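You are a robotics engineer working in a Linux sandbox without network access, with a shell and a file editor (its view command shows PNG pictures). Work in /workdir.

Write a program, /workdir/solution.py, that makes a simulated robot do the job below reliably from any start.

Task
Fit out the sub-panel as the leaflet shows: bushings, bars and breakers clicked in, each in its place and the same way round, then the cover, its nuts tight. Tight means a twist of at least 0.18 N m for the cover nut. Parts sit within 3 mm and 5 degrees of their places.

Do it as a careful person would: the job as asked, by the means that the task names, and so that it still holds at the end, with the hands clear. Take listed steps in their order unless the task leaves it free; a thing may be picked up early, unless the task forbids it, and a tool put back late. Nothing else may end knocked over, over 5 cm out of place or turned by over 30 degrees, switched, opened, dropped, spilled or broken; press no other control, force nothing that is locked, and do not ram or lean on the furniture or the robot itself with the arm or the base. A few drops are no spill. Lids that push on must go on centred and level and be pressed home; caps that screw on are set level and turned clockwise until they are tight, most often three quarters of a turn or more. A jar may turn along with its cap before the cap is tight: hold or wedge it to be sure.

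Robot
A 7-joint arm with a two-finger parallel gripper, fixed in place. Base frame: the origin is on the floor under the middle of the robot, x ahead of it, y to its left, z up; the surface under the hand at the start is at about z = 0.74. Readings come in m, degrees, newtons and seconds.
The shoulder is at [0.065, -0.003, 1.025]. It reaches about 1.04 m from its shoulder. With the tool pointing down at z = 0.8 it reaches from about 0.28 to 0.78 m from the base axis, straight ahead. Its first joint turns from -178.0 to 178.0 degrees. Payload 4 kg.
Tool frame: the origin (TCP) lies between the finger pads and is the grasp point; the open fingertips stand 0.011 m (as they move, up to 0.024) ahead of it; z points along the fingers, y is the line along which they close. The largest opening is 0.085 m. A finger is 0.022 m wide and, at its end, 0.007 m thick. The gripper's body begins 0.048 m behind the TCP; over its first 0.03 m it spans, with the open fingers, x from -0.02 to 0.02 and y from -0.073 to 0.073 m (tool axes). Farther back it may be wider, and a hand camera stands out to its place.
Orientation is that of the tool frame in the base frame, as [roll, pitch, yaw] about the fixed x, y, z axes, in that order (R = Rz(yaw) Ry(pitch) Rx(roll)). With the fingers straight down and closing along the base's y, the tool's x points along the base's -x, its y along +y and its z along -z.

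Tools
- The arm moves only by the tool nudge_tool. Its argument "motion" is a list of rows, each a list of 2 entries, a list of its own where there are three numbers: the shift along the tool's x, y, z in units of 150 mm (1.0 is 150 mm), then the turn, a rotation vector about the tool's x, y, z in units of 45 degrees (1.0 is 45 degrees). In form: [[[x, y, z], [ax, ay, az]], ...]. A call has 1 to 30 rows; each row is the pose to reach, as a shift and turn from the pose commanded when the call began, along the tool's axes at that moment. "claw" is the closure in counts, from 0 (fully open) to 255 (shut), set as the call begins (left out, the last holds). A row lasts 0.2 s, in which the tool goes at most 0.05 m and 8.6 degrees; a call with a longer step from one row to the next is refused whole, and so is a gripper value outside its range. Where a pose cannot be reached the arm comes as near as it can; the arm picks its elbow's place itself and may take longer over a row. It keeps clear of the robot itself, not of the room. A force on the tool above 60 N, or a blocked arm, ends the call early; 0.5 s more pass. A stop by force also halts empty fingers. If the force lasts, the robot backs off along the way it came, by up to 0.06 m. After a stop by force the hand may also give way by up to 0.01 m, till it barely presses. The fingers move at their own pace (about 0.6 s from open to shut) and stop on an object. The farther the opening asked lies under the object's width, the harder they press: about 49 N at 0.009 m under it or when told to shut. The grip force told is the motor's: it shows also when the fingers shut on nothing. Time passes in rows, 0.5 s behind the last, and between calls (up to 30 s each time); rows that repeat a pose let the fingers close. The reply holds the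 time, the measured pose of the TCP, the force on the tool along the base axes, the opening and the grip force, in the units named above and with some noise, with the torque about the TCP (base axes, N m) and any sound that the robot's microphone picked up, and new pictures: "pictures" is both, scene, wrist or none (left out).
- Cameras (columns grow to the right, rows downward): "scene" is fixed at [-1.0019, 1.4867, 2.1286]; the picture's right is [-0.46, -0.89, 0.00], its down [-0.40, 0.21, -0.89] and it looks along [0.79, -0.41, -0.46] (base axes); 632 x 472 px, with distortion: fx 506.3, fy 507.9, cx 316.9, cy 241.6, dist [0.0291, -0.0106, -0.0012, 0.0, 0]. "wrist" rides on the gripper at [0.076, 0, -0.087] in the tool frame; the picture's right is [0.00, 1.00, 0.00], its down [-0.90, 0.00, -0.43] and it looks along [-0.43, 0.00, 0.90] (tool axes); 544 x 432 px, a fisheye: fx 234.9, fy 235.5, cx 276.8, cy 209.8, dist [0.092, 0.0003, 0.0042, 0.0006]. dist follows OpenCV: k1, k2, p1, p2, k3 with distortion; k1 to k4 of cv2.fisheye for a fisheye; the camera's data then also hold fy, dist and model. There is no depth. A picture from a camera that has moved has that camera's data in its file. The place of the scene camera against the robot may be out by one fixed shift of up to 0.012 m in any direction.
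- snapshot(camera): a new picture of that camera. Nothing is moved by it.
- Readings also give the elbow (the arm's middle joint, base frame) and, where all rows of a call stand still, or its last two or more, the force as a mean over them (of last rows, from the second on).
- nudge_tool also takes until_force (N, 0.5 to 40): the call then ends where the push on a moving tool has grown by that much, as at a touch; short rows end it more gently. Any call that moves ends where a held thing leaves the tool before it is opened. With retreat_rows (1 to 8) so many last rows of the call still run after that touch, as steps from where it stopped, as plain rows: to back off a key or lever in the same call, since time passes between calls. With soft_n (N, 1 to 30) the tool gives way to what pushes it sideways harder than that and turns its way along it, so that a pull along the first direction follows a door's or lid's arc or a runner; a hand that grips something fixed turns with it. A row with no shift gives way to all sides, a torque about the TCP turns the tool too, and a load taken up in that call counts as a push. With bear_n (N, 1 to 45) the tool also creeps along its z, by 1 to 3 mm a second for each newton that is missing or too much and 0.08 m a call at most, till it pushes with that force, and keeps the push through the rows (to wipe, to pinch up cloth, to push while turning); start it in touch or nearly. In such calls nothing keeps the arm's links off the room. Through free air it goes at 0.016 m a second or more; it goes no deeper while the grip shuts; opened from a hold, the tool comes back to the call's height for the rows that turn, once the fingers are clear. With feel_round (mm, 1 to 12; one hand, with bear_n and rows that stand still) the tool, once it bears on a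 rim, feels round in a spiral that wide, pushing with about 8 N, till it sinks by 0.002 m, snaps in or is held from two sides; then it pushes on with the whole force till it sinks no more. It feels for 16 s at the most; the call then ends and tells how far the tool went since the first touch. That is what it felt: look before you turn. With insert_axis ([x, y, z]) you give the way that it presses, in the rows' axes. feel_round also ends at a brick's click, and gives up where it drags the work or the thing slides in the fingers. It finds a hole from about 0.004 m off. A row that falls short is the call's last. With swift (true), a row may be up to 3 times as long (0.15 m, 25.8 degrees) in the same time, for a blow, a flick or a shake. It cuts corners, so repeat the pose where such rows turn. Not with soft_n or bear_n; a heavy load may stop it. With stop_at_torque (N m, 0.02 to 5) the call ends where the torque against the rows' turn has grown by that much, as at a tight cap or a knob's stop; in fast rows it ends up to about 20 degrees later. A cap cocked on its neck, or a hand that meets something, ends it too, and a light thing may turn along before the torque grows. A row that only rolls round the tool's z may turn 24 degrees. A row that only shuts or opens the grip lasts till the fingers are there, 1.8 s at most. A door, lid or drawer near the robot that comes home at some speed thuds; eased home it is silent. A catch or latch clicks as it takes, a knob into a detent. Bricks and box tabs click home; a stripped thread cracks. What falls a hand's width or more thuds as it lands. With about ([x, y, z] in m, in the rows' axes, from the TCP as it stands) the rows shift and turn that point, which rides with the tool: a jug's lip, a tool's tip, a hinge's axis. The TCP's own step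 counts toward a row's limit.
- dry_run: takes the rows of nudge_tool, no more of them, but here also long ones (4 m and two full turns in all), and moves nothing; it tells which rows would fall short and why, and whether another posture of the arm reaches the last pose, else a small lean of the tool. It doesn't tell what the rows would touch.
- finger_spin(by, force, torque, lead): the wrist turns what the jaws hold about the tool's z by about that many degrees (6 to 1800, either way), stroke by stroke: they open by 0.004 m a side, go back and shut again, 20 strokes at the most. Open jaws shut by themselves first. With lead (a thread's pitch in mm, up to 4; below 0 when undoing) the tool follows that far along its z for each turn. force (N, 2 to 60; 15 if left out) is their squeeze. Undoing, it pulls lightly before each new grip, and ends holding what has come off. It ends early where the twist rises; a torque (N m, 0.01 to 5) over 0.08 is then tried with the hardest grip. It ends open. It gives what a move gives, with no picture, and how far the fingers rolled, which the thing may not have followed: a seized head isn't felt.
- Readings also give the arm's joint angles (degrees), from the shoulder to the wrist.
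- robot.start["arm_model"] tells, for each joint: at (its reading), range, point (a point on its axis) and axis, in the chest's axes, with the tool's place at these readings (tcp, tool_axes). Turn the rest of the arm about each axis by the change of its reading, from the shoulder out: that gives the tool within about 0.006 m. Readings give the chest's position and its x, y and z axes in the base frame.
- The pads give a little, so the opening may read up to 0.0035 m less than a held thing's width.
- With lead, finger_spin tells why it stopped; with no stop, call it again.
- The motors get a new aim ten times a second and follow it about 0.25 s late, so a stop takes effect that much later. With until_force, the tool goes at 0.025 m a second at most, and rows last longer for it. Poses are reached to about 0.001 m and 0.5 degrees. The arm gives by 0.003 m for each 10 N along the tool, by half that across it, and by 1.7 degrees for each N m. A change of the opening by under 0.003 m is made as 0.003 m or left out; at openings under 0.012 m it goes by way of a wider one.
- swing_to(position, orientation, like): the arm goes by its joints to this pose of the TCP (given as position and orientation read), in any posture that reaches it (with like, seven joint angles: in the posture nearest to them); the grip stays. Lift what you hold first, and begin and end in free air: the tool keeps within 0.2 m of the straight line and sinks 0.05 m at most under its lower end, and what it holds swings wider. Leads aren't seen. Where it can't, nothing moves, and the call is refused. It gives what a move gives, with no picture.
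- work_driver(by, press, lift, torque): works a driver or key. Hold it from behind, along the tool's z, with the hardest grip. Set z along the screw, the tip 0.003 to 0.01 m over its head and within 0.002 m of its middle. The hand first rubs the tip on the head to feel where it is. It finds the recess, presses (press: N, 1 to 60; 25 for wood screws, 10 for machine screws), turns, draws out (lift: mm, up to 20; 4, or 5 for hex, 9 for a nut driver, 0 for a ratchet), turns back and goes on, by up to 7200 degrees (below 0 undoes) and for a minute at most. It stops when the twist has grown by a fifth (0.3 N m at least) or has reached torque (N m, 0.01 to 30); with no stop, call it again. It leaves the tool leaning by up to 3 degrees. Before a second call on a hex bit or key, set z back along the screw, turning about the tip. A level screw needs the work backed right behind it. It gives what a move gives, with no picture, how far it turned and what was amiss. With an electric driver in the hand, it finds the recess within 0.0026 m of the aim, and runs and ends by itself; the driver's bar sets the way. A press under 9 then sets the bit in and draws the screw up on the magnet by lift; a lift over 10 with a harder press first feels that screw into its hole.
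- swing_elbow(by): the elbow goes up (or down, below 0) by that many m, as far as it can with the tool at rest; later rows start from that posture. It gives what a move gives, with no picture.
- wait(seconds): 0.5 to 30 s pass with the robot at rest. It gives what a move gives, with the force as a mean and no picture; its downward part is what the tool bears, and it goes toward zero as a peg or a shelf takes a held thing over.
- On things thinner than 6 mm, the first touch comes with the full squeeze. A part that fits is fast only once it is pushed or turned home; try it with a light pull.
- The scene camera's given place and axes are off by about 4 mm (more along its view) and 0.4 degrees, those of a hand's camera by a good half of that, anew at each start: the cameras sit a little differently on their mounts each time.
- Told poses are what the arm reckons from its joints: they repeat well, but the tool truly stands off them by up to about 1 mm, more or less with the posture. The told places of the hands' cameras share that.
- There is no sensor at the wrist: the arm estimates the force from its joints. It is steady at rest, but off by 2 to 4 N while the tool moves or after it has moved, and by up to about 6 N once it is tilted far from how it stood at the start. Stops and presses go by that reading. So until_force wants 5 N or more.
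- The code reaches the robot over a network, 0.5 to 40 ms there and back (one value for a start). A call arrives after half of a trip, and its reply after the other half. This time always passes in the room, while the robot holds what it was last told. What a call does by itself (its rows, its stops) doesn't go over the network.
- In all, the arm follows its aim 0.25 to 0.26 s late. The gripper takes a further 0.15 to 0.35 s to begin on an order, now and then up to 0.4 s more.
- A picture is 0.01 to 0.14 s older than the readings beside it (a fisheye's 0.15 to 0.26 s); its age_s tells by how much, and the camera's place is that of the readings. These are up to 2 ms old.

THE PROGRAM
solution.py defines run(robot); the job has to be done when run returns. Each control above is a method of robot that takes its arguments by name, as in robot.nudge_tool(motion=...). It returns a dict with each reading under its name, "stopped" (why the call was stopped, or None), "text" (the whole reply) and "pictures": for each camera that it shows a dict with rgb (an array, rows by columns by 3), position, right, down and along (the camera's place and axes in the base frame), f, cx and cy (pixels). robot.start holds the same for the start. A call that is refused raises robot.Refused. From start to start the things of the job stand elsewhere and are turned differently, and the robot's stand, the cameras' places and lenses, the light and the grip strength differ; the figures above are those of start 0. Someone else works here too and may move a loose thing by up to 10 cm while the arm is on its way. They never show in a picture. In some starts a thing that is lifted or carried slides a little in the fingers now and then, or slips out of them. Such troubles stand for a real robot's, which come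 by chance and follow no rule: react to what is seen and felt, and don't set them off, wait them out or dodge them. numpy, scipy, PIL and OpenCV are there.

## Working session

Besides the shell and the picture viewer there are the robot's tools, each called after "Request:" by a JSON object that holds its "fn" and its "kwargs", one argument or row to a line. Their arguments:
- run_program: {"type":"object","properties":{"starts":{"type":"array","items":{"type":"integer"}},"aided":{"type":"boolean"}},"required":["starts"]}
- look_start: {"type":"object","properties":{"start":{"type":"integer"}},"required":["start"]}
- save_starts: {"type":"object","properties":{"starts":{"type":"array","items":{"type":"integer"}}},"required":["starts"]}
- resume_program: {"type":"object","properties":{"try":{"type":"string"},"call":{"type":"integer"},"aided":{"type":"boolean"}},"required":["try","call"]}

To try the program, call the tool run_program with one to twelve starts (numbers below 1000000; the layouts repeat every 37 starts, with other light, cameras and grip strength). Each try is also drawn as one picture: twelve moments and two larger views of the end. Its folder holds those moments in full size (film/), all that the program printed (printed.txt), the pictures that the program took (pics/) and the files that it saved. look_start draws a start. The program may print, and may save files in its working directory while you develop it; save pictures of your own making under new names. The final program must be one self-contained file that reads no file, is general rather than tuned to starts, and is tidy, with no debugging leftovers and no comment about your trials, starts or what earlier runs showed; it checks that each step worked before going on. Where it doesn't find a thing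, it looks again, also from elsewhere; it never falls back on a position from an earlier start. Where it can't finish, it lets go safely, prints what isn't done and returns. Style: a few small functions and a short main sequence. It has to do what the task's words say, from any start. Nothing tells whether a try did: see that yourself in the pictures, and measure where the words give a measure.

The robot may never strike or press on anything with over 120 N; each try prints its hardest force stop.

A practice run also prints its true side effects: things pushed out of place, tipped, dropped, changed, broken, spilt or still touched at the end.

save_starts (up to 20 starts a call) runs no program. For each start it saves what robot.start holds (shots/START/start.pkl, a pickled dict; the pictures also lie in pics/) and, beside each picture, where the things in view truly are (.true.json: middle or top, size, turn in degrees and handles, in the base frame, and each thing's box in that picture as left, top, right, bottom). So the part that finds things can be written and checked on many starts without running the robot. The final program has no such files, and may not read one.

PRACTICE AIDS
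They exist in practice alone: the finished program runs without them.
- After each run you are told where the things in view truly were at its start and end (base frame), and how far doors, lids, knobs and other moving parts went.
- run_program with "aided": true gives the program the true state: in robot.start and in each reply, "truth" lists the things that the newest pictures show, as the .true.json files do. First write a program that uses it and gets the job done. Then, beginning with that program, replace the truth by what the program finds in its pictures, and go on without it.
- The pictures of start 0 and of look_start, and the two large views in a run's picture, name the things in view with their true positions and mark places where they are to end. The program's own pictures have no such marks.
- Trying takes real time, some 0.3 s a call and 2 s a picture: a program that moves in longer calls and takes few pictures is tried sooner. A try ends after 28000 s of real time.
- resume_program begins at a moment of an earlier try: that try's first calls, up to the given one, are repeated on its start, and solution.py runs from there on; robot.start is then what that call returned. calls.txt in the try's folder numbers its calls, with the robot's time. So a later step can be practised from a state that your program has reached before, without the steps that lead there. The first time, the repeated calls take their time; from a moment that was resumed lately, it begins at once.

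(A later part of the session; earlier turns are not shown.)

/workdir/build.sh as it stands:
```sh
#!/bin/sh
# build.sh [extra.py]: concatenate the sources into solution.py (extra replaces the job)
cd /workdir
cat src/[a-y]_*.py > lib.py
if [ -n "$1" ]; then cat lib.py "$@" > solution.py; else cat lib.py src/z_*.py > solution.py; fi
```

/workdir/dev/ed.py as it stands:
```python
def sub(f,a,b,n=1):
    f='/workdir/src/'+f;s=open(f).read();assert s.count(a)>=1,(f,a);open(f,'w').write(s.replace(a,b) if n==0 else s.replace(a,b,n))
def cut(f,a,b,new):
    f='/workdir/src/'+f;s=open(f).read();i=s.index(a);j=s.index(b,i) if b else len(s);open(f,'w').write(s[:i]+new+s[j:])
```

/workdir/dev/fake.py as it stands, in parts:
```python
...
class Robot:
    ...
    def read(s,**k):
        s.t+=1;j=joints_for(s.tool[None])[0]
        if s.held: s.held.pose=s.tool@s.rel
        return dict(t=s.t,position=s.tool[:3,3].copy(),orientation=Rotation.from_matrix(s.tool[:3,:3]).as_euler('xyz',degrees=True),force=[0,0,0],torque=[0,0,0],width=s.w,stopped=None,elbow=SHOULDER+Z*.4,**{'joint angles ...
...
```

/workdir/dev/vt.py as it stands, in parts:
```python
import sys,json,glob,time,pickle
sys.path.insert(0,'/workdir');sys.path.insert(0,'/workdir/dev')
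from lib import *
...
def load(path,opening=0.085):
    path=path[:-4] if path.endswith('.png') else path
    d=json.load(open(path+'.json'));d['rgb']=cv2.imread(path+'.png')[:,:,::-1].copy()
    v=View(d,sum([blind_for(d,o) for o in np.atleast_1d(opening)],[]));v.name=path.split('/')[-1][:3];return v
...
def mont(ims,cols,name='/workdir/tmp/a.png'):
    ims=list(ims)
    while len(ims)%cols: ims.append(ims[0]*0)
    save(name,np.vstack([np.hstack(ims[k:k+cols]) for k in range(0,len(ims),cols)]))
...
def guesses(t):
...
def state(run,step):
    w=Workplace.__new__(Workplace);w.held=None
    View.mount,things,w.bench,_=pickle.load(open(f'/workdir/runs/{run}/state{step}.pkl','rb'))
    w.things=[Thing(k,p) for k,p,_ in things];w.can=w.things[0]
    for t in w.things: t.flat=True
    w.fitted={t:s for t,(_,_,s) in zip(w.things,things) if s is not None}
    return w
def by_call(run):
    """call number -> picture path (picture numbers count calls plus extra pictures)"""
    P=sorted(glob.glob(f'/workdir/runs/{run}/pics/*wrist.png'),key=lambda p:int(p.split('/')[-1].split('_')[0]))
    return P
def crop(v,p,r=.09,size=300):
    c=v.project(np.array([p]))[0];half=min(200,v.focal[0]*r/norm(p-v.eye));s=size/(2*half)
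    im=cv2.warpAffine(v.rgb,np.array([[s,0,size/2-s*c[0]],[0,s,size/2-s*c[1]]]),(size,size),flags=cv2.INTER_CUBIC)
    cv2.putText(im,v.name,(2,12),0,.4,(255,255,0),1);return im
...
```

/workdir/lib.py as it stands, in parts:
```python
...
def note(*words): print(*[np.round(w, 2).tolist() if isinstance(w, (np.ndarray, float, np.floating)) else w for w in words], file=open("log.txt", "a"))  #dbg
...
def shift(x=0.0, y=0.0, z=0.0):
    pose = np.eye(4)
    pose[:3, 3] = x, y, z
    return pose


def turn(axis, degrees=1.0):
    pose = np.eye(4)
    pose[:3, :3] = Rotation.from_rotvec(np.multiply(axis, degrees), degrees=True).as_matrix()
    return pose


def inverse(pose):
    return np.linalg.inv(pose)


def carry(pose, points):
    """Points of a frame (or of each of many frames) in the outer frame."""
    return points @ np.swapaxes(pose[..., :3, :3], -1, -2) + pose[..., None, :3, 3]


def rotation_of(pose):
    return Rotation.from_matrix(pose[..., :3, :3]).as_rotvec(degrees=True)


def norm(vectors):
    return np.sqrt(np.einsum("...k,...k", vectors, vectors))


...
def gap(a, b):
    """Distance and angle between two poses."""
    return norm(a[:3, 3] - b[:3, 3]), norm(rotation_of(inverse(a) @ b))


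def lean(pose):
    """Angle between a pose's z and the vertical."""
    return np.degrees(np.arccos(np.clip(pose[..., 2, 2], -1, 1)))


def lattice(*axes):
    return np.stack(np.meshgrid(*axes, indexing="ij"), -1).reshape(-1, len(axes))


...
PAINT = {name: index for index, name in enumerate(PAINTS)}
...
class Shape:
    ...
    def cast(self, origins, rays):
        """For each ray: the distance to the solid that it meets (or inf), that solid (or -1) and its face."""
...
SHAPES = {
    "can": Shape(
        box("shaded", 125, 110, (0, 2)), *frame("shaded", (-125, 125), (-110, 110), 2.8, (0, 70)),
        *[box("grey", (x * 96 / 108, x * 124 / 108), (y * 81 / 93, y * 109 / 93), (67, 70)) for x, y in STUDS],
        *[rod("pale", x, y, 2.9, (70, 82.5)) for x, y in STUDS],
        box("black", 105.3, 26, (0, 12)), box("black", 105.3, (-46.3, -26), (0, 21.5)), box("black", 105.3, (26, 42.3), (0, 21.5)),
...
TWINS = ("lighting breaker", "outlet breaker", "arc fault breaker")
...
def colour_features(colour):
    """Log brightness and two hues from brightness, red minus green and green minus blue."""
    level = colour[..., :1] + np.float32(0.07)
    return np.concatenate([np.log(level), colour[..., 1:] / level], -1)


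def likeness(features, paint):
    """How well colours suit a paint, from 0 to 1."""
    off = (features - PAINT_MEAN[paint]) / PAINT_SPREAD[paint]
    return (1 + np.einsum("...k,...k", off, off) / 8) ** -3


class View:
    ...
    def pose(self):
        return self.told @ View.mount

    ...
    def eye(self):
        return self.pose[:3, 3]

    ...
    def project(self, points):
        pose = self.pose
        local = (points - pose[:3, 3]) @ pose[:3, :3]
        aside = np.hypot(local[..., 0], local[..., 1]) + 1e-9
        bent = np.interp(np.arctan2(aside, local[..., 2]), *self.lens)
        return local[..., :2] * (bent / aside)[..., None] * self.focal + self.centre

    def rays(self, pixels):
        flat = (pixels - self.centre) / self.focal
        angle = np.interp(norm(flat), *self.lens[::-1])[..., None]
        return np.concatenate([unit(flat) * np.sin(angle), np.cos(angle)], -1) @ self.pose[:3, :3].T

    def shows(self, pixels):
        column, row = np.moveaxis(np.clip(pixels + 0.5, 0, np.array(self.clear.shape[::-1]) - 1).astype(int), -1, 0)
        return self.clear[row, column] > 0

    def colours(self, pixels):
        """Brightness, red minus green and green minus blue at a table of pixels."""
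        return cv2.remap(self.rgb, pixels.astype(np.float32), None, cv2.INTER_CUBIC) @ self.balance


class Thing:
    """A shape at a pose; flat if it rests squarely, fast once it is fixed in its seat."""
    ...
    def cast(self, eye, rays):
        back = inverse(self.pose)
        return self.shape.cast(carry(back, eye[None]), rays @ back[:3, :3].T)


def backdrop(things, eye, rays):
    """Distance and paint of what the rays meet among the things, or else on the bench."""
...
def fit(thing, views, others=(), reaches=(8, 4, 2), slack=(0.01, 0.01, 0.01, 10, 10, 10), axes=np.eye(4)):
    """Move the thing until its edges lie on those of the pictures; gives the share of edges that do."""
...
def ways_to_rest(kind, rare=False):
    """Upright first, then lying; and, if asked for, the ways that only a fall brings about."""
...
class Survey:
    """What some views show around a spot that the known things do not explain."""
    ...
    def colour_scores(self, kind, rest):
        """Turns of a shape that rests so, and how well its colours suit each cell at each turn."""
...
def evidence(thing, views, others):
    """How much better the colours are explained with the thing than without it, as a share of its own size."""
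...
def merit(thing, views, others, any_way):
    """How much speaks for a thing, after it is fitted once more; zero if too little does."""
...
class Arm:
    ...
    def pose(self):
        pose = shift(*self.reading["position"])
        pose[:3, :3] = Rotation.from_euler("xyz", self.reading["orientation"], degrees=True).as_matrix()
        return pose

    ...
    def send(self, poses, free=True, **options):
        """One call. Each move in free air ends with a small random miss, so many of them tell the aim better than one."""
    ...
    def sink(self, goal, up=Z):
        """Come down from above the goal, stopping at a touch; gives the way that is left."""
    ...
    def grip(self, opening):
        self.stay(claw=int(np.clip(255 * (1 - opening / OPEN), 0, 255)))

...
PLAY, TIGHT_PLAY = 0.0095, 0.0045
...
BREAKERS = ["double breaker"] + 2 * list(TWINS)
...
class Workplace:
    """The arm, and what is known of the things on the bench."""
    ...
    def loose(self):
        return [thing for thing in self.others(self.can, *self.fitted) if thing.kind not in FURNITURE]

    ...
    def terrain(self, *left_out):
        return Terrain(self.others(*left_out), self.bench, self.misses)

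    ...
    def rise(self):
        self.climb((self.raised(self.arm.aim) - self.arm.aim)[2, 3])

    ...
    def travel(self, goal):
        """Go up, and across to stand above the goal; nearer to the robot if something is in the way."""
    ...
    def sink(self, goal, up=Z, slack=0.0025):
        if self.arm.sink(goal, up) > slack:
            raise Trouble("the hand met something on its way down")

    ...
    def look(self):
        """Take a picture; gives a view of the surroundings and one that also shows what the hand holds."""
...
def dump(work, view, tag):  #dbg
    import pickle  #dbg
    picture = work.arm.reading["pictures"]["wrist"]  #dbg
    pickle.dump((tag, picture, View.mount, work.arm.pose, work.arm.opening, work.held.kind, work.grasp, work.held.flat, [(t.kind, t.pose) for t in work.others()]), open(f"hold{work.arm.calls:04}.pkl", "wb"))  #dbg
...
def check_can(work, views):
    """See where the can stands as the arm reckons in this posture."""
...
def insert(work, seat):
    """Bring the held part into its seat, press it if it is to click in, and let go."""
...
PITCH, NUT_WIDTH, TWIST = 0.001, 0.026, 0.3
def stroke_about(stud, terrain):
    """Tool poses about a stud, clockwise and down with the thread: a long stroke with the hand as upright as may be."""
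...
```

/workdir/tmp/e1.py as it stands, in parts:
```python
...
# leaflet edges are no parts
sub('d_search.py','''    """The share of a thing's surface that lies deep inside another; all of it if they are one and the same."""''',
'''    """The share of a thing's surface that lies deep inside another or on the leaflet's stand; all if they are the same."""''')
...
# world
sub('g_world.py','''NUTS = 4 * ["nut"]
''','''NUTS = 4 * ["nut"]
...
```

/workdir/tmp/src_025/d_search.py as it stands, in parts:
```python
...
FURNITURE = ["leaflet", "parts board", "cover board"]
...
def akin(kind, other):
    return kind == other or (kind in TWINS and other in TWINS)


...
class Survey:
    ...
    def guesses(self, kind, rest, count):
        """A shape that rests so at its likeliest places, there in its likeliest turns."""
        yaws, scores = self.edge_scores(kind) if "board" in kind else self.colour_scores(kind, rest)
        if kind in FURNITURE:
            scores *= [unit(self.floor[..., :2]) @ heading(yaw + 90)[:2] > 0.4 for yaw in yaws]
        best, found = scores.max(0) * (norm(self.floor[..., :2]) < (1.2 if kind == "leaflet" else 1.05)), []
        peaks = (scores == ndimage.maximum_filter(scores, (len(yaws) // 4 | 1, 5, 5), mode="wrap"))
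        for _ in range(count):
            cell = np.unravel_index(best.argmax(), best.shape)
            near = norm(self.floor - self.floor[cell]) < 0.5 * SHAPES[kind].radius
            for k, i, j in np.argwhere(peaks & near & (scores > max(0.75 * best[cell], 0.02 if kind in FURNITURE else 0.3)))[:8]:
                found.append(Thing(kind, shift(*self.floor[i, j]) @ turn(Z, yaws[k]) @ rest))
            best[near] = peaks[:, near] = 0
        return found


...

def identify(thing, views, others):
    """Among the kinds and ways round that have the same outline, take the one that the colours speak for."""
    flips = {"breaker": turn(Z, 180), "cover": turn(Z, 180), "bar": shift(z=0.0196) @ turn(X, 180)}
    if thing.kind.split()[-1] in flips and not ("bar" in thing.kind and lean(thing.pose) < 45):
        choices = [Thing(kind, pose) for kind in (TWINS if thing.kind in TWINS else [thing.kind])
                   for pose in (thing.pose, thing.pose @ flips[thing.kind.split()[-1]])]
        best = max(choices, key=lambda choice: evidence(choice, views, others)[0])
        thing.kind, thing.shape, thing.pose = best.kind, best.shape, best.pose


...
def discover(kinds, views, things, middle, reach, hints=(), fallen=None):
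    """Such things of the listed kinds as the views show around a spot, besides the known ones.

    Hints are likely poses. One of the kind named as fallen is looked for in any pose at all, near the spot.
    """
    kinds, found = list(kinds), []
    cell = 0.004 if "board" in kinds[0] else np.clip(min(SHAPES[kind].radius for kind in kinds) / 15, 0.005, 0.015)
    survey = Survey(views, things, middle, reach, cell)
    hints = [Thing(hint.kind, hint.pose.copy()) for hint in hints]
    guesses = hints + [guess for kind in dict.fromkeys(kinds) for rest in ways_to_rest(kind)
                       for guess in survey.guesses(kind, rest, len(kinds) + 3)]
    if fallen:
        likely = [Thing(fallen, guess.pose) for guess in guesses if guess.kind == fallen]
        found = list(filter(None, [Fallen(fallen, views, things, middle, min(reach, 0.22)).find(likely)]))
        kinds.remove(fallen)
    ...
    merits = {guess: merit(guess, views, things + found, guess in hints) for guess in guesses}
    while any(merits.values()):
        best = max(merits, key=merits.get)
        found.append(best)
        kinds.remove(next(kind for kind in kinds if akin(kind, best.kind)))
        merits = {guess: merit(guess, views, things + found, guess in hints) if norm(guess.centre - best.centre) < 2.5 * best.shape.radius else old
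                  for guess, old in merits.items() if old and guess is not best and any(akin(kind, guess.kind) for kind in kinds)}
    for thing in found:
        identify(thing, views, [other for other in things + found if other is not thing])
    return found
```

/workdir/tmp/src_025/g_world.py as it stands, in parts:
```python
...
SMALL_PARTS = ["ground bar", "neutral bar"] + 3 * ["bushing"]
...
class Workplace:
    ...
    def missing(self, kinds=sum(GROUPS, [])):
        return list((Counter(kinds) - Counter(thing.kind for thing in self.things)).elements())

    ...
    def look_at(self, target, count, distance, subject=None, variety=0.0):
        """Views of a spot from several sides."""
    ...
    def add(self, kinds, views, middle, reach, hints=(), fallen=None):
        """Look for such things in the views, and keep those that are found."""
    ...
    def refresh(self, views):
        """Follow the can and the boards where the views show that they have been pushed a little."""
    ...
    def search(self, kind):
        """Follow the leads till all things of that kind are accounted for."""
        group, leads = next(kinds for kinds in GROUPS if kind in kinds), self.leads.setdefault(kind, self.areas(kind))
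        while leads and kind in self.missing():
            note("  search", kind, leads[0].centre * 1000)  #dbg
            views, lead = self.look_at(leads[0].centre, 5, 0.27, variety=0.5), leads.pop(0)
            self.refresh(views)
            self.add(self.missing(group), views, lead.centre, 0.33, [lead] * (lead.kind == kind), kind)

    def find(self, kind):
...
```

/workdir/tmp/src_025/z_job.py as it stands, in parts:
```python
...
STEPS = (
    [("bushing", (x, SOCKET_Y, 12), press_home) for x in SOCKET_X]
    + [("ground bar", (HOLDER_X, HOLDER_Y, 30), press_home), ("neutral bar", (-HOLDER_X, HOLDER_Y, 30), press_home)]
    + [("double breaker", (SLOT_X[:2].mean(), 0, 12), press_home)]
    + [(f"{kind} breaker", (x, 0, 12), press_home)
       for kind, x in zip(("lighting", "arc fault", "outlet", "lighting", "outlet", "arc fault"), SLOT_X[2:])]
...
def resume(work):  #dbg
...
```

```bash
cd /workdir; cat > dev/i1.py <<'E'
from vt import *
def parts_of(thing, view, others):
    corners = view.project(carry(thing.pose, thing.shape.corners))
    step = max(1, norm(np.ptp(corners, axis=0)) / 90)
    pixels = lattice(*[np.arange(a - 2, b + 3, step) for a, b in zip(corners.min(0), corners.max(0))])
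    pixels = pixels[view.shows(pixels)];rays = view.rays(pixels)
    depth, solid, _ = thing.cast(view.eye, rays);hit = np.flatnonzero(solid >= 0)
    if not len(hit): return np.zeros(3)
    od, op = backdrop(others, view.eye, rays[hit])
    f, paint = colour_features(view.colours(pixels[None, hit])[0]), thing.shape.paint[solid[hit]]
    area = (depth[hit] * step / view.focal[0]) ** 2 * (depth[hit] < od + 0.003)
    g=area*(likeness(f,paint)-likeness(f,op));c=paint>=PAINT['yellow']
    return np.array([g[~c].sum(),g[c].sum(),area.sum()])
R=[]
for run in sorted(glob.glob('/workdir/runs/02[45]_start*')):
    run=run.split('/')[-1];w=state(run,0);K=w.things
    V=[load(p) for p in by_call(run)[12:19]]
    for t in K:
        if t.kind in TWINS:
            O=[o for o in K if o is not t]
            E=np.array([[[parts_of(Thing(k,t.pose@f),v,O) for v in V] for f in (np.eye(4),turn(Z,180))] for k in TWINS])
            R.append((run,TWINS.index(t.kind),lean(t.pose),E))
pickle.dump(R,open('/workdir/tmp/i1.pkl','wb'))
E
OMP_NUM_THREADS=1 python3 dev/i1.py; cat > dev/i2.py <<'E'
import pickle,numpy as np,itertools
R=pickle.load(open('/workdir/tmp/i1.pkl','rb'))
for W in (1,3,6,12,25,100):
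    out=[]
    for lying in (0,1):
        n=kind=flip=0;marg=[]
        for run,k,ln,E in R:
            if (ln>45)!=lying: continue
            good=[i for i in range(E.shape[2]) if E[k,0,i,2]>15e-4]
            for pair in itertools.combinations(good,2):
                S=E[:,:,pair].sum(2);S=S[...,0]+W*S[...,1];b=np.unravel_index(S.argmax(),S.shape)
                n+=1;kind+=b[0]!=k;flip+=b[0]==k and b[1]!=0
            S=E.sum(2);S=S[...,0]+W*S[...,1];marg.append(np.unravel_index(S.argmax(),S.shape)!=(k,0))
        out.append((n,int(kind),int(flip),int(sum(marg))))
    print(W,out)
E
python3 dev/i2.py
```

```text
1 [(1886, 17, 0, 0), (816, 22, 16, 2)]
3 [(1886, 3, 1, 0), (816, 18, 22, 0)]
6 [(1886, 0, 3, 0), (816, 17, 24, 0)]
12 [(1886, 0, 6, 0), (816, 16, 27, 0)]
25 [(1886, 1, 7, 0), (816, 17, 28, 0)]
100 [(1886, 9, 8, 0), (816, 30, 29, 0)]
```

```bash
cd /workdir; sed -n '1,/STEP 1/p' runs/025_start81/log.txt | grep -a "found\|fallen\|mount" | cut -c1-125; grep -ah "move .*breaker.*True" runs/02[345]_start*/log.txt | awk '{for(i=1;i<=NF;i++) if($i=="tilt" && $(i+2)>20) print}' | cut -c1-120; cat > dev/c16.py <<'E'
from vt import *
run='025_start81'
w=state(run,2);K=w.things
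V=[load(p) for p in by_call(run)[12:19]]
known=[t for t in K if t.kind in ['can','leaflet','cover']]
parts=np.median([t.centre for t in K if t.kind in BREAKERS],0)
S=Survey(V,known,parts,.33,.005)
for kind in ('double breaker','lighting breaker'):
  for rest in ways_to_rest(kind)[:1]:
    yaws,sc=S.colour_scores(kind,rest);print(kind,sc.max())
    for g in S.guesses(kind,rest,10):
        fit(g,V,known,reaches=(8,5));m=merit(g,V,known,False);gain,size=evidence(g,V,known)
        print((g.centre*1000).round(),round(lean(g.pose)),'merit %.2g'%(m*1e4),'share %.2f'%fit(g,V,known,(2,)),'gain %.2f size %.1f'%(gain/size,size*1e4))
mont([crop(v,np.array([.54,-.13,.77]),.12,300) for v in V[:6]],3)
E
OMP_NUM_THREADS=1 python3 dev/c16.py
```

```text
  found can [591.5, 117.0, 781.25] lean 0.0 False share 0.42 gain 0.4
  found leaflet [929.64, 168.82, 840.37] lean 60.32 False share 0.53 gain 0.68
mount [-3.5  3.3 -5.3] [ 0.1 -0.   0.1] 0.45 [588.95, 119.58, 740.0]
  found cover [577.53, 492.02, 768.43] lean 0.0 True share 0.64 gain 0.67
  found arc fault breaker [614.25, -228.09, 785.09] lean 0.0 True share 0.47 gain 0.45
  found arc fault breaker [614.06, -72.3, 784.97] lean 0.0 True share 0.46 gain 0.46
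  found outlet breaker [613.97, -124.13, 784.92] lean 0.0 True share 0.42 gain 0.43
  found outlet breaker [569.16, -348.32, 754.86] lean 95.5 False share 0.46 gain 0.47
  found bushing [410.98, -95.97, 763.2] lean 0.0 True share 0.43 gain 1.38
  found bushing [699.76, -124.31, 752.79] lean 97.0 True share 0.44 gain 1.44
  found bushing [386.15, -200.55, 759.12] lean 97.0 True share 0.28 gain 1.38
  found ground bar [447.5, -257.94, 751.98] lean 90.0 True share 0.31 gain 0.4
  found neutral bar [534.0, -254.53, 756.56] lean 0.0 True share 0.32 gain 0.28
  found parts board [519.1, -176.06, 747.75] lean 0.0 False share 0.41 gain 0.15
  found cover board [551.86, 448.45, 749.0] lean 0.0 False share 0.44 gain 0.21
  found nut [431.37, 454.42, 753.19] lean 0.0 True share 0.73 gain 0.42
  found nut [443.21, 395.72, 753.17] lean 0.0 True share 0.73 gain 0.41
  found nut [419.46, 513.26, 753.35] lean 0.0 True share 0.65 gain 0.43
  found nut [454.85, 337.04, 753.19] lean 0.0 True share 0.7 gain 0.36
  fallen double breaker [506.99, -154.19, 785.74] True [0.4, 0.13, 0.41, 1.0]
  found double breaker [506.79, -153.99, 785.74] lean 0.0 True share 0.41 gain 0.41
  fallen lighting breaker [613.98, -176.14, 784.94] True [0.44, 0.14, 0.31, 1.0]
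  found lighting breaker [613.78, -176.08, 785.03] lean 0.0 True share 0.43 gain 0.32
  found bushing [410.73, -96.2, 762.91] lean 0.0 True share 0.45 gain 1.0
double breaker 0.28275692
lighting breaker 0.2681621
```

View /workdir/tmp/a.png

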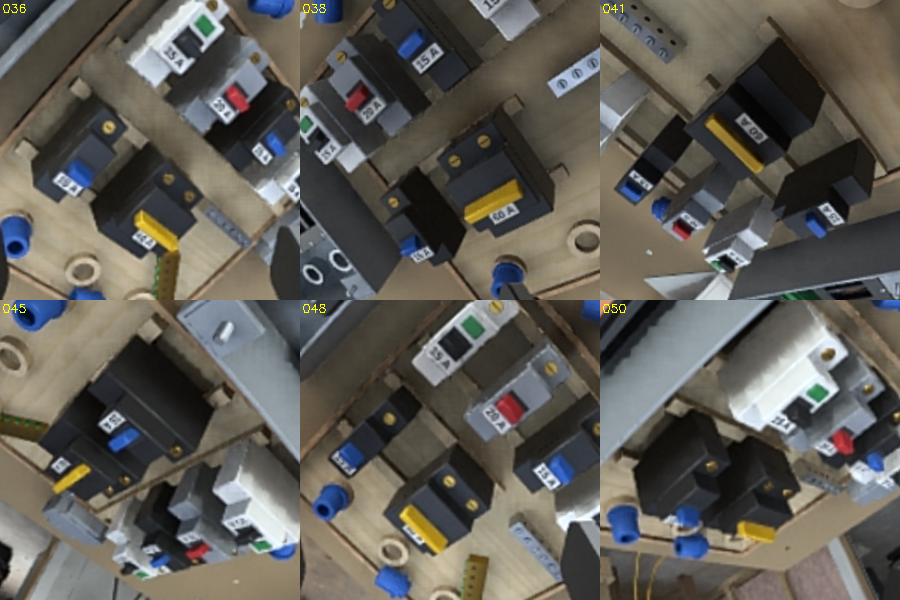

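```bash
cd /workdir; cat > tmp/e2.py <<'E'
import sys;sys.path.insert(0,'/workdir/dev')
from ed import *
sub('d_search.py','0.02 if kind in FURNITURE else 0.3','0.02 if kind in FURNITURE else 0.18')
cut('d_search.py','def identify','        best = max(choices','''def identify(thing, views, others, wanted):
    """Among the kinds and ways round that have the same outline, take the one that the colours speak for.

    A lying breaker shows too little of its face to pass for any but a wanted kind.
    """
    flips = {"breaker": turn(Z, 180), "cover": turn(Z, 180), "bar": shift(z=0.0196) @ turn(X, 180)}
    upright = lean(thing.pose) < 45
    if thing.kind.split()[-1] in flips and not ("bar" in thing.kind and upright):
        choices = [Thing(kind, pose) for kind in SHAPES if akin(kind, thing.kind) and (upright or kind in wanted)
                   for pose in (thing.pose, thing.pose @ flips[thing.kind.split()[-1]])]
''')
sub('d_search.py','''    kinds, found = list(kinds), []
''','''    wanted, kinds, found = kinds, list(kinds), []
''')
sub('d_search.py','if other is not thing])\n    return found','if other is not thing], wanted)\n    return found')
sub('g_world.py','''            views, lead = self.look_at(leads[0].centre, 5, 0.27, variety=0.5), leads.pop(0)
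            self.refresh(views)
            self.add(self.missing(group), views, lead.centre, 0.33, [lead] * (lead.kind == kind), kind)
''','''            views, lead = self.look_at(leads[0].centre, 5, 0.27, variety=0.5), leads[0]
            self.refresh(views)
            found = self.add(self.missing(group), views, lead.centre, 0.33, [lead] * (lead.kind == kind), kind)
            if not found or kind not in self.missing():
                leads.pop(0)
''')
E
python3 tmp/e2.py; ./build.sh; cat > dev/s9.py <<'E'
from vt import *
runs=sorted(glob.glob('/workdir/runs/02[345]_start*'))
for run in runs[int(sys.argv[1])::2]:
    run=run.split('/')[-1]
    try: w=state(run,0)
    except Exception: continue
    K=w.things;t0=time.time()
    V=[load(p) for p in by_call(run)[12:19]]
    known=[t for t in K if t.kind in ['can','leaflet','cover']]
    parts=np.median([t.centre for t in K if t.kind in BREAKERS],0)
    F=discover(BREAKERS,V,known,parts,.33);F+=discover(SMALL_PARTS,V,known+F,parts,.33)
    odd=[(f.kind,(f.centre*1000).round().tolist()) for f in F if not any(t.kind==f.kind and norm(t.centre-f.centre)<.006 for t in K)]
    print(run,len(F),odd,round(time.time()-t0),flush=True)
E
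(OMP_NUM_THREADS=1 python3 dev/s9.py 0 > tmp/s9a.log 2>&1 & OMP_NUM_THREADS=1 python3 dev/s9.py 1 > tmp/s9b.log 2>&1; wait); cat tmp/s9?.log | sort
```

```text
Still running in the background as job /tmp/bash_jobs.1000/4e8ed1adc917 (pid 14425).
```

```bash
cd /workdir; cat /tmp/bash_jobs.1000/4e8ed1adc917/rc 2>/dev/null; cat tmp/s9?.log | sort; pgrep -af s9.py
```

```text
0
023_start37 12 [] 33
023_start38 12 [] 38
023_start39 12 [('lighting breaker', [793.0, 357.0, 752.0])] 29
023_start40 12 [] 38
023_start41 12 [] 34
023_start42 12 [] 40
023_start43 12 [] 39
023_start44 12 [] 40
023_start46 12 [] 41
023_start47 12 [] 38
023_start48 12 [] 29
024_start49 12 [('lighting breaker', [508.0, -27.0, 785.0])] 31
024_start50 12 [] 36
024_start51 12 [] 34
024_start52 12 [] 35
024_start53 12 [] 34
024_start54 12 [('neutral bar', [537.0, -256.0, 757.0])] 33
024_start55 12 [] 38
024_start56 12 [] 36
024_start57 12 [] 34
024_start58 12 [] 33
024_start59 12 [] 35
024_start60 12 [] 40
025_start51 12 [] 34
025_start54 12 [] 34
025_start55 12 [] 37
025_start61 12 [] 39
025_start74 12 [] 36
025_start75 12 [] 37
025_start76 12 [('lighting breaker', [803.0, 358.0, 749.0])] 35
025_start77 12 [] 39
025_start78 12 [] 32
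025_start79 12 [('lighting breaker', [520.0, 269.0, 785.0])] 31
025_start80 12 [] 40
025_start81 12 [('double breaker', [507.0, -154.0, 785.0]), ('lighting breaker', [614.0, -176.0, 785.0]), ('lighting breaker', [507.0, -78.0, 785.0])] 35
```

```bash
cd /workdir; cat > final.sh <<'E'
#!/bin/sh
# final.sh: the clean build, without the debugging lines
cd /workdir
cat src/[a-z]_*.py | grep -v '#dbg' > solution.py
E
chmod +x final.sh; ./final.sh; wc solution.py; python3 -m pyflakes solution.py 2>&1 | head; cat > dev/lint.py <<'E'
import ast,re,builtins,collections
s=open('/workdir/solution.py').read();T=ast.parse(s)
words=collections.Counter(re.findall(r'[A-Za-z_]\w*',s))
for n in ast.walk(T):
    if isinstance(n,(ast.FunctionDef,ast.ClassDef)) and words[n.name]<2 and n.name not in('run',): print('unused def',n.name)
    if isinstance(n,(ast.Import,ast.ImportFrom)):
        for a in n.names:
            if words[(a.asname or a.name)]<2: print('unused import',a.name)
    if isinstance(n,ast.FunctionDef):
        st={x.id for x in ast.walk(n) if isinstance(x,ast.Name) and isinstance(x.ctx,ast.Store)}|{a.arg for a in n.args.args}
        ld={x.id for x in ast.walk(n) if isinstance(x,ast.Name) and isinstance(x.ctx,ast.Load)}
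        for v in st-ld-{'_','self'}: print('unused local',n.name,v)
    if isinstance(n,ast.Attribute) and isinstance(n.ctx,ast.Store) and words[n.attr]<2: print('unused attr',n.attr)
top={x.id for n in T.body if isinstance(n,ast.Assign) for x in ast.walk(n) if isinstance(x,ast.Name) and isinstance(x.ctx,ast.Store)}
print('unused consts',[v for v in top if words[v]<2])
defined=top|set(dir(builtins))|{n.name for n in ast.walk(T) if isinstance(n,(ast.FunctionDef,ast.ClassDef))}|{x.id for x in ast.walk(T) if isinstance(x,ast.Name) and isinstance(x.ctx,ast.Store)}|{x.arg for x in ast.walk(T) if isinstance(x,ast.arg)}|{(a.asname or a.name) for n in ast.walk(T) if isinstance(n,(ast.Import,ast.ImportFrom)) for a in n.names}|{n.name for n in ast.walk(T) if isinstance(n,ast.ExceptHandler)}
print('undefined',{x.id for x in ast.walk(T) if isinstance(x,ast.Name)}-defined)
L=s.split('\n');print('long lines',sum(len(l)>130 for l in L),max(map(len,L)))
print('blank runs',[i for i in range(len(L)-2) if L[i]==L[i+1]==L[i+2]==''])
print('longest funcs',sorted(((n.end_lineno-n.lineno+1,n.name) for n in ast.walk(T) if isinstance(n,ast.FunctionDef)),reverse=True)[:6])
E
python3 dev/lint.py; grep -v '#dbg' src/a_geom.py; sed -n '60,$p' src/e_arm.py | grep -v '#dbg'
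```

```text
  2108  13251 108693 solution.py
python3.13: No module named pyflakes
unused local edge_scores score
unused local colour_scores score
unused consts []
undefined set()
long lines 21 151
blank runs []
longest funcs [(30, 'discover'), (27, 'take'), (26, 'recover'), (26, 'on_block'), (23, 'survey'), (22, 'cast')]
"""Fit out the sub-panel: bushings, bars, breakers, cover and cover nuts.

Every thing has a simple solid model. Its pose comes from fitting that model to pictures of the hand camera.
Grasps are planned against a height map of the bench; a part that lies on its side, or cannot be reached the
right way, is first set down on a free spot and taken anew. Lengths are metres and angles degrees; only the
drawings of the shapes are in millimetres. A pose is a 4 x 4 matrix.
"""
import copy
import functools
import itertools
from collections import Counter
from contextlib import suppress

import cv2
import numpy as np
from scipy import ndimage
from scipy.spatial.transform import Rotation

BENCH_Z = 0.74
SHOULDER = np.array([0.06, 0.0, 1.025])
X, Y, Z = np.eye(3)
RANDOM = np.random.default_rng(0)


class Trouble(Exception):
    """A step did not work."""


class FellShort(Trouble):
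    """The arm could not take a pose in free air."""


class CanMoved(Trouble):
    """The can may not be where it was."""


MISHAPS = Trouble, ValueError, IndexError, cv2.error


# ---------------------------------------------------------------- poses

def shift(x=0.0, y=0.0, z=0.0):
    pose = np.eye(4)
    pose[:3, 3] = x, y, z
    return pose


def turn(axis, degrees=1.0):
    pose = np.eye(4)
    pose[:3, :3] = Rotation.from_rotvec(np.multiply(axis, degrees), degrees=True).as_matrix()
    return pose


def inverse(pose):
    return np.linalg.inv(pose)


def carry(pose, points):
    """Points of a frame (or of each of many frames) in the outer frame."""
    return points @ np.swapaxes(pose[..., :3, :3], -1, -2) + pose[..., None, :3, 3]


def rotation_of(pose):
    return Rotation.from_matrix(pose[..., :3, :3]).as_rotvec(degrees=True)


def norm(vectors):
    return np.sqrt(np.einsum("...k,...k", vectors, vectors))


def largest(vectors):
    return np.maximum(np.maximum(vectors[..., 0], vectors[..., 1]), vectors[..., 2])


def unit(vectors):
    return vectors / (norm(vectors)[..., None] + 1e-12)


def heading(degrees):
    return turn(Z, degrees)[:3, 0]


def gap(a, b):
    """Distance and angle between two poses."""
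    return norm(a[:3, 3] - b[:3, 3]), norm(rotation_of(inverse(a) @ b))


def lean(pose):
    """Angle between a pose's z and the vertical."""
    return np.degrees(np.arccos(np.clip(pose[..., 2, 2], -1, 1)))


def lattice(*axes):
    return np.stack(np.meshgrid(*axes, indexing="ij"), -1).reshape(-1, len(axes))


def spread(low, high, step):
    return np.linspace(low, high, int(np.ceil((high - low) / step - 1e-6)) + 1)

    shares = spread(0, 1, 1 / max(distance / step, degrees / angle, 1))[1:]
    rotation = rotation_of(inverse(start) @ end)
    return [shift(*(s * (end - start)[:3, 3])) @ start @ turn(rotation, s) for s in shares]


def by_joints(start, end):
    """Poses on the way that the joints take from one pose to another, without the first."""
    first, last = joints_for(np.array([start, end]))
    for count in itertools.count(1):
        poses = [tool_for(first + (last - first) * k / count) for k in range(count + 1)]
        if all(d < 0.04 and a < 7.5 for d, a in itertools.starmap(gap, itertools.pairwise(poses))):
            return poses[1:]


def within_reach(tool):
    """The pose, drawn toward the robot and set more upright as far as it has to be."""
    for _ in range(12):
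        wrist = wrist_of(tool)
        excess = norm(wrist[:2]) - np.sqrt(FULL_REACH ** 2 - wrist[2] ** 2)
        tool = shift(*(-max(excess, 0) * unit(wrist[:2]))) @ tool
        too_bent = joints_for(tool[None])[0, 5] - 114
        if too_bent < 0.2:
            break
        tool = tool @ turn(unit(np.cross(tool[2, :3], Z)), min(too_bent, 8) / 2)
    return tool


class Arm:
    """The robot with its last reading, what it has heard, and an estimate of the pose that it was last told to take."""

    def __init__(self, robot):
        self.robot, self.reading, self.sounds = robot, robot.start, ""
        self.aim, self.trust = self.pose, 0

    @property
    def pose(self):
        pose = shift(*self.reading["position"])
        pose[:3, :3] = Rotation.from_euler("xyz", self.reading["orientation"], degrees=True).as_matrix()
        return pose

    @property
    def opening(self):
        return self.reading["width"]

    @property
    def force(self):
        return np.array(self.reading.get("mean force", self.reading["force"]))

    def call(self, control, **arguments):
        try:
            self.reading = control(**arguments)
        except self.robot.Refused as refusal:
            raise Trouble(f"a call was refused ({refusal})") from None
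        self.sounds += str(self.reading.get("heard", ""))

    def send(self, poses, free=True, **options):
        """One call. Each move in free air ends with a small random miss, so many of them tell the aim better than one."""
        steps = inverse(self.aim) @ np.array(poses)
        rows = np.stack([steps[:, :3, 3] / 0.15, rotation_of(steps) / 45], 1)
        self.call(self.robot.nudge_tool, motion=rows.tolist(), **options)
        miss = inverse(poses[-1]) @ self.pose
        if self.reading["stopped"] or "bear_n" in options or (free and norm(miss[:3, 3]) > 0.0025):
            self.aim, self.trust = self.pose, 0
        elif abs(rows).max() > 1e-6:
            self.trust = min(self.trust + free, 5)
            self.aim = poses[-1] @ twist(np.r_[miss[:3, 3], rotation_of(miss)] * free / max(self.trust, 1))
        if "left the tool" in (self.reading["stopped"] or ""):
            raise Trouble("a part slipped out of the fingers")

    def stay(self, rows=1, **options):
        self.send([self.aim] * rows, free=False, **options)

    def follow(self, poses, step=0.045, **options):
        """Go through poses in free air."""
        poses = [pose for pair in itertools.pairwise([self.aim] + poses) for pose in between(*pair, step)]
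        for first in range(0, len(poses), 28):
            stretch = poses[first:first + 28]
            self.send(between(self.aim, stretch[0]) + stretch[1:], **options)
            if not self.reading["stopped"] and 0.004 < gap(self.pose, stretch[-1])[0] < 0.03:
                self.send(between(self.aim, stretch[-1]), **options)
            distance, degrees = gap(self.pose, stretch[-1])
            if self.reading["stopped"] or distance > 0.006 or degrees > 3:
                raise Trouble(self.reading["stopped"]) if self.reading["stopped"] else FellShort("the arm fell short")

    def sink(self, goal, up=Z):
        """Come down from above the goal, stopping at a touch; gives the way that is left."""
        for _ in range(3):
            height = max((self.aim - goal)[:3, 3] @ up, 0.001)
            way = [within_reach(shift(*(z * up)) @ goal) for z in spread(0, height, max(0.005, height / 25))[-2::-1]]
            self.send(between(self.aim, way[0]) + way[1:], until_force=9)
            left = (self.pose - goal)[:3, 3] @ up
            if not self.reading["stopped"] or left < 0.002 or left > height - 0.002:
                break
        return left

    def align(self, pose, points):
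        """Nudge the hand until these points of its frame stand right above where that pose puts them."""
        for tries in range(14):
            if norm(carry(self.pose - pose, points)[:, :2]).max() < 0.00025 + 0.00004 * tries:
                break
            self.follow([shift(z=0.0005 * (tries % 2)) @ pose])

    def bear(self, newtons, rows, **options):
        """Push straight down with that force."""
        self.stay(rows, bear_n=newtons, insert_axis=(-self.aim[2, :3]).tolist(), **options)

    def swing(self, pose):
        """Go to a pose with the elbow up."""
        self.call(self.robot.swing_to, position=pose[:3, 3].tolist(), like=joints_for(pose[None])[0].tolist(),
                  orientation=Rotation.from_matrix(pose[:3, :3]).as_euler("xyz", degrees=True).tolist())
        self.aim, self.trust = self.pose, 1

    def straighten(self):
        """Bring the elbow back up if it has strayed; gives how far it still stands to one side."""
        if abs(self.reading["joint angles"] - joints_for(self.pose[None])[0]).max() > 20:
            with suppress(Trouble):
                self.call(self.robot.swing_elbow, by=0.3)
                self.aim, self.trust = self.pose, 1
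        return abs((self.reading["elbow"] - SHOULDER) @ unit(np.cross(Z, wrist_of(self.pose))))

    def grip(self, opening):
        self.stay(claw=int(np.clip(255 * (1 - opening / OPEN), 0, 255)))
```

```bash
cd /workdir; cat > dev/n2.py <<'E'
import glob,re
for f in sorted(glob.glob('/workdir/runs/025_start*/log.txt')):
    out=[];T=[]
    for l in open(f,errors='ignore'):
        if l.startswith('  turn'):
            m=re.match(r'\s+turn (\d+) \[.*?\] (\S+)',l);T.append((int(m[1]),abs(float(m[2]))))
        if l.startswith('  nut') and T: out.append('%d°/%s'%(sum(t[0] for t in T),','.join('%.2f'%t[1] for t in T[-2:])));T=[]
    print(f[18:25],*out)
E
python3 dev/n2.py; awk 'length>130 && !/#dbg/ {print FILENAME":"FNR": "$0}' src/*.py
```

```text
start51 2400°/0.35,0.34 2184°/0.25,0.31 2320°/0.28,0.02 2200°/0.16,0.32
start54 2176°/0.15,0.31 2200°/0.10,0.09 2184°/0.27,0.38 2168°/0.05,0.07
start55 3184°/0.27,0.18 184°/0.42,0.20 2200°/0.61,0.31 2328°/0.45,0.41 2216°/0.37,0.38
start61 2208°/0.13,0.23 2192°/0.43,0.29 2200°/0.39,0.37 2456°/0.13,0.21
start74 2208°/0.32,0.20 2192°/0.44,0.32 2232°/0.35,0.18 2256°/0.29,0.52
start75 2424°/0.18,0.22 2224°/0.19,0.03 2864°/0.04,0.08 2192°/0.08,0.01
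start76 2200°/0.34,0.38 2216°/0.61,0.37 2424°/0.50,0.30 2224°/0.31,0.35
start77 2208°/0.44,0.50 2216°/0.23,0.57 2200°/0.35,0.36 2376°/0.23,0.56
start78 2224°/0.44,0.20 2208°/0.28,0.31 2200°/0.31,0.33 2760°/0.21,0.31
start79 2248°/0.35,0.22 2216°/0.14,0.19 2184°/0.36,0.30 2192°/0.13,0.35
start80 2336°/0.20,0.26 3000°/0.18,0.14 2456°/0.30,0.21 2232°/0.46,0.40
start81 2416°/0.13,0.14 2392°/0.20,0.45 2192°/0.20,0.15 2360°/0.31,0.15
src/b_shapes.py:170:         box("black", 105.3, 26, (0, 12)), box("black", 105.3, (-46.3, -26), (0, 21.5)), box("black", 105.3, (26, 42.3), (0, 21.5)),
src/d_search.py:159:             total += area * np.where(paint >= PAINT["yellow"], 3, 1) @ (likeness(features, paint) - likeness(features, other_paint))
src/d_search.py:214:     flat = Thing(thing.kind, shift(*thing.centre) @ turn(unit(tilt), np.degrees(np.arcsin(norm(tilt)))) @ shift(*-thing.centre) @ thing.pose)
src/d_search.py:281:         grain, along = self.grain.reshape(-1, 3, 3)[self.cells(self.lines[:, 0] @ backs + places[:, None])], self.lines[:, 1] @ backs
src/d_search.py:290:         return gains[:, :120].mean(1) - 0.5 * np.maximum(gains[:, 120:], 0).mean(1) + 3 * self.by_edges(turns, places) - 10 * misplaced
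src/d_search.py:338:         possible = carry(thing.pose, self.shape.skin(0.01))[:, 2].min() > BENCH_Z - 0.008 and all(overlap(thing, other) < 0.1 for other in self.things)
src/d_search.py:340:         return possible and share + 0.3 * gain > 0.38 and share * shown > 0.04 and gain > -0.15, possible * share ** 2 * shown * (1 + gain)
src/d_search.py:381:         merits = {guess: merit(guess, views, things + found, guess in hints) if norm(guess.centre - best.centre) < 2.5 * best.shape.radius else old
src/f_plan.py:42:         return np.ravel_multi_index([((points[..., k] - self.CORNER[k]) / self.CELL).astype(int) for k in (0, 1)], self.SIZE, "clip")
src/f_plan.py:161:                         in_the_way = (abs(x) < 0.0115) & (abs(y) > width / 2 + 0.0008) & (abs(y) < width / 2 + 0.012) & (z < tip + 0.0005)
src/f_plan.py:228:         (wide, starts), (tight, tight_starts) = (grasps.costs(thing.pose, terrain, 14, play, slant) for play in (PLAY, TIGHT_PLAY))
src/f_plan.py:234:             there = np.array([grasps.costs(pose, terrain)[0] + (4 if thing.kind in ROUND else 1) * terrain.brink.take(terrain.cells(pose[:3, 3]))
src/f_plan.py:261:     (low, high), (lowest, highest) = ((y.min(1, where=held, initial=1), y.max(1, where=held, initial=-1)) for held in (inner, outer))
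src/f_plan.py:320:         takes = blocked < 0.1 and grasps_for(thing.kind).costs(shift(*step) @ thing.pose, terrain, 14, TIGHT_PLAY, 0.72)[0].min() < 9
src/g_world.py:153:         tools = np.array([self.raised(aimed(target + distance * side, target, roll)) for side in sides for roll in range(0, 360, 45)])
src/g_world.py:197:                 arm.swing(aimed(SHOULDER + 0.54 * heading(side) + 0.195 * Z, SHOULDER + 0.66 * heading(side) - 0.285 * Z, side + 180))
src/g_world.py:231:         shares = {guess: fit(guess, views, others, (8, 5, 3, 2), SLIDING) for guess in guesses if gap(guess.pose, panel.pose)[1] < 90}
src/g_world.py:280:             not self.in_can(thing), 5 * (lean(thing.pose) > 45) + grasps_for(kind).costs(thing.pose, self.terrain(thing), leeway=14)[0].min()))
src/g_world.py:295:         found = min((other for other in found if other.kind == thing.kind), key=lambda other: norm(other.centre - middle), default=None)
src/h_hands.py:93:     choices = [placings(thing, rests, terrain) * (thing.kind != "cover") for rests in (ways_to_rest(thing.kind, True), [as_taken])]
src/h_hands.py:123: ENTRY = {"bushing": (0.0095, 0.0022), "bar": (0.006, 0.0022), "breaker": (0.0095, 0.0022), "cover": (0.0125, 0), "nut": (0.0105, 0.006)}
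```

```bash
cd /workdir; for s in 75 54; do echo == $s; grep -a "^  turn\|^  nut\|^  stroke" runs/025_start$s/log.txt | awk '/turn/{printf "%s:%s ", $2, $6} /stroke/{printf "[%s tilt %s] ", $2,$4} /nut/{print "|",$5,$6,$7}' ; done; grep -a -m3 -B1 "^  turn 8 \|^  turn 16 " runs/025_start75/log.txt | cut -c1-220
```

```text
== 75
[224 tilt 0.0] 224:0.14 224:0.23 224:0.18 224:0.26 224:0.17 224:0.06 224:0.13 224:0.13 224:0.03 152:-0.15 224:-0.05 8:-0.05 8:-0.17 8:-0.18 8:-0.22 | [-0.21, 0.23, -0.72]
[232 tilt 0.0] 232:0.2 232:0.25 232:0.18 232:0.19 232:0.19 232:0.12 232:0.22 232:0.2 232:0.15 104:-0.22 0:-0.14 8:-0.11 24:-0.19 0:0.03 | [-0.38, 0.61, -1.16]
[232 tilt 0.0] 232:0.12 232:0.14 232:0.22 232:0.1 232:0.27 232:0.3 232:0.22 232:0.24 232:0.15 80:0.31 232:0.27 232:0.38 232:0.33 0:-0.09 0:-0.09 0:0.04 0:-0.08 | [-0.09, 0.15, -0.5]
[232 tilt 0.0] 232:0.31 232:0.25 232:0.26 232:0.22 232:0.2 232:0.34 232:0.19 232:0.36 232:0.24 88:0.08 0:-0.02 0:-0.01 8:-0.08 8:-0.01 | [0.05, 0.55, -0.73]
== 54
[232 tilt 0.0] 232:0.1 232:0.11 232:0.11 232:-0.02 232:0.1 232:0.03 232:0.16 232:0.06 232:0.0 88:-0.22 0:-0.31 0:-0.23 0:-0.15 0:-0.31 | [0.73, -0.14, -1.59]
[216 tilt 0.0] 216:0.16 216:0.05 216:0.06 216:0.18 216:0.08 216:-0.01 216:0.09 216:0.09 216:0.14 216:0.2 8:-0.12 16:-0.19 0:-0.1 16:-0.09 | [0.2, 0.13, -2.2]
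[232 tilt 0.0] 232:0.13 232:0.14 232:0.12 232:0.04 232:0.02 232:0.06 232:0.11 232:0.13 232:0.17 80:-0.02 8:0.0 0:-0.21 0:-0.27 8:-0.38 | [-0.01, -0.46, -1.39]
[232 tilt 0.0] 232:0.2 232:0.08 232:0.15 232:0.2 232:0.09 96:0.18 184:0.08 232:0.21 232:0.21 232:0.21 32:-0.05 0:-0.02 0:-0.05 0:-0.07 | [0.03, -0.73, -1.59]
    ! 742  stopped in row 4: the torque grew by the amount asked; the commanded p [-2.9, -0.3, -0.7]
  turn 8 [-2.9, -0.3, -0.7] -0.05 25.2 [ 0.2 -0.1  0. ] [-0.1  0.1 -3.9]
    ! 746  stopped in row 4: the torque grew by the amount asked; the commanded p [-0.3, -1.8, 0.7]
  turn 8 [-0.3, -1.8, 0.7] -0.17 25.2 [ 0.2 -0.1  0. ] [ 0.2 -0.1 -2.5]
    ! 750  stopped in row 4: the torque grew by the amount asked; the commanded p [-0.9, 1.8, -0.8]
  turn 8 [-0.9, 1.8, -0.8] -0.18 25.2 [ 0.1 -0.3  0.1] [ 0.   0.1 -0.4]
```

```bash
cd /workdir; grep -al "finger_spin\|stop_at_torque" dev/*.py; grep -a -A3 -m2 "torque grew" runs/025_start75/log.txt | cut -c1-260; grep -n "dbg" src/e_arm.py src/a_geom.py | cut -c1-220; cat dev/resume.sh
```

```text
dev/ex5.py
dev/ex6.py
    ! 733  stopped in row 21: the torque grew by the amount asked; the commanded  [-2.5, -0.1, 0.4]
  turn 152 [-2.5, -0.1, 0.4] -0.15 25.5 [ 0.3 -0.3  0. ] [-0.1  0.2  1. ]
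    ! 737  stopped in row 29: the torque grew by the amount asked; the commanded  [-2.4, 0.6, 1.1]
  turn 224 [-2.4, 0.6, 1.1] -0.05 25.2 [0.3 0.7 0.3] [0.1 0.3 1.4]
    ! 742  stopped in row 4: the torque grew by the amount asked; the commanded p [-2.9, -0.3, -0.7]
  turn 8 [-2.9, -0.3, -0.7] -0.05 25.2 [ 0.2 -0.1  0. ] [-0.1  0.1 -3.9]
src/e_arm.py:93:        self.calls = 0  #dbg
src/e_arm.py:115:        self.calls += 1  #dbg
src/e_arm.py:116:        if self.reading.get("heard") or self.reading["stopped"]: note("    !", self.calls, self.reading.get("heard", ""), (self.reading["stopped"] or "")[:70], self.reading["force"])  #dbg
src/e_arm.py:145:                note("    short", round(distance, 4), round(degrees, 1), self.reading["joint angles"], joints_for(stretch[-1][None]).round())  #dbg
src/a_geom.py:40:def note(*words): print(*[np.round(w, 2).tolist() if isinstance(w, (np.ndarray, float, np.floating)) else w for w in words], file=open("log.txt", "a"))  #dbg
src/a_geom.py:41:def off(a, b): return "%s %s" % (((a - b)[:3, 3] * 1000).round(1), rotation_of(a @ inverse(b)).round(1))  #dbg
#!/bin/sh
# resume.sh runfolder step [extra.py]: build solution.py that resumes there; prints the call number
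cd /workdir; ./build.sh
echo "RESUME = ('/workdir/runs/$1/state$2.pkl', $2)" >> solution.py
[ -n "$3" ] && cat "$3" >> solution.py
python3 -c "import pickle;print('call',pickle.load(open('/workdir/runs/$1/state$2.pkl','rb'))[3])"
```

```bash
cd /workdir; cat > dev/tq.py <<'E'
def run(robot):
    work = Workplace(robot); resume(work); arm = work.arm
    for kind, place, _ in STEPS[13:]:
        seat = shift(*np.divide(place, 1000))
        nut = next((t for t, s in work.fitted.items() if gap(s, seat)[0] < .001), None)
        if not nut:
            nut = next(t for t in work.loose() if t.kind == 'nut'); work.seat(nut, seat, True)
    def yaw(nut):
        T = [t for t in arm.reading.get('truth', []) if t['name'] == 'cover nut' and norm(np.array(t['centre']) - nut.centre) < .02]
        return T[0]['yaw'] if T else None
    for nut in [t for t in work.fitted if t.kind == 'nut']:
        stroke = stroke_about(work.can.pose @ work.fitted[nut], work.terrain(nut))
        work.travel(work.can.pose @ work.fitted[nut] @ stroke[3]); arm.grip(NUT_WIDTH + PLAY); check_can(work, work.look()[:1])
        base = nut.pose @ stroke[3]; work.sink(base); note('NUT', nut.centre * 1000)
        angle = 0
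        for closed, steps in ((False, [1] * 5), (True, [0] + [.4] * 8 + [1] * 5 + [3] * 3)):
            if closed: arm.grip(0)
            for step in steps:
                angle += step
                arm.send([base @ turn(Z, angle)] * 5, free=False, pictures='wrist' if closed else 'none')
                note(' ', closed, round(angle, 1), 'is', rotation_of(inverse(base) @ arm.pose)[2], 'tz', arm.reading['torque'][2], arm.reading.get('mean torque'), 'grip', arm.reading['grasp_force'], 'yaw', yaw(nut))
        arm.grip(NUT_WIDTH + PLAY); work.rise()
E
dev/resume.sh 025_start75 16 dev/tq.py; tail -2 runs/025_start75/calls.txt
```

```text
call 984
1087 2423.9 s nudge_tool
1088 2424.8 s nudge_tool
```

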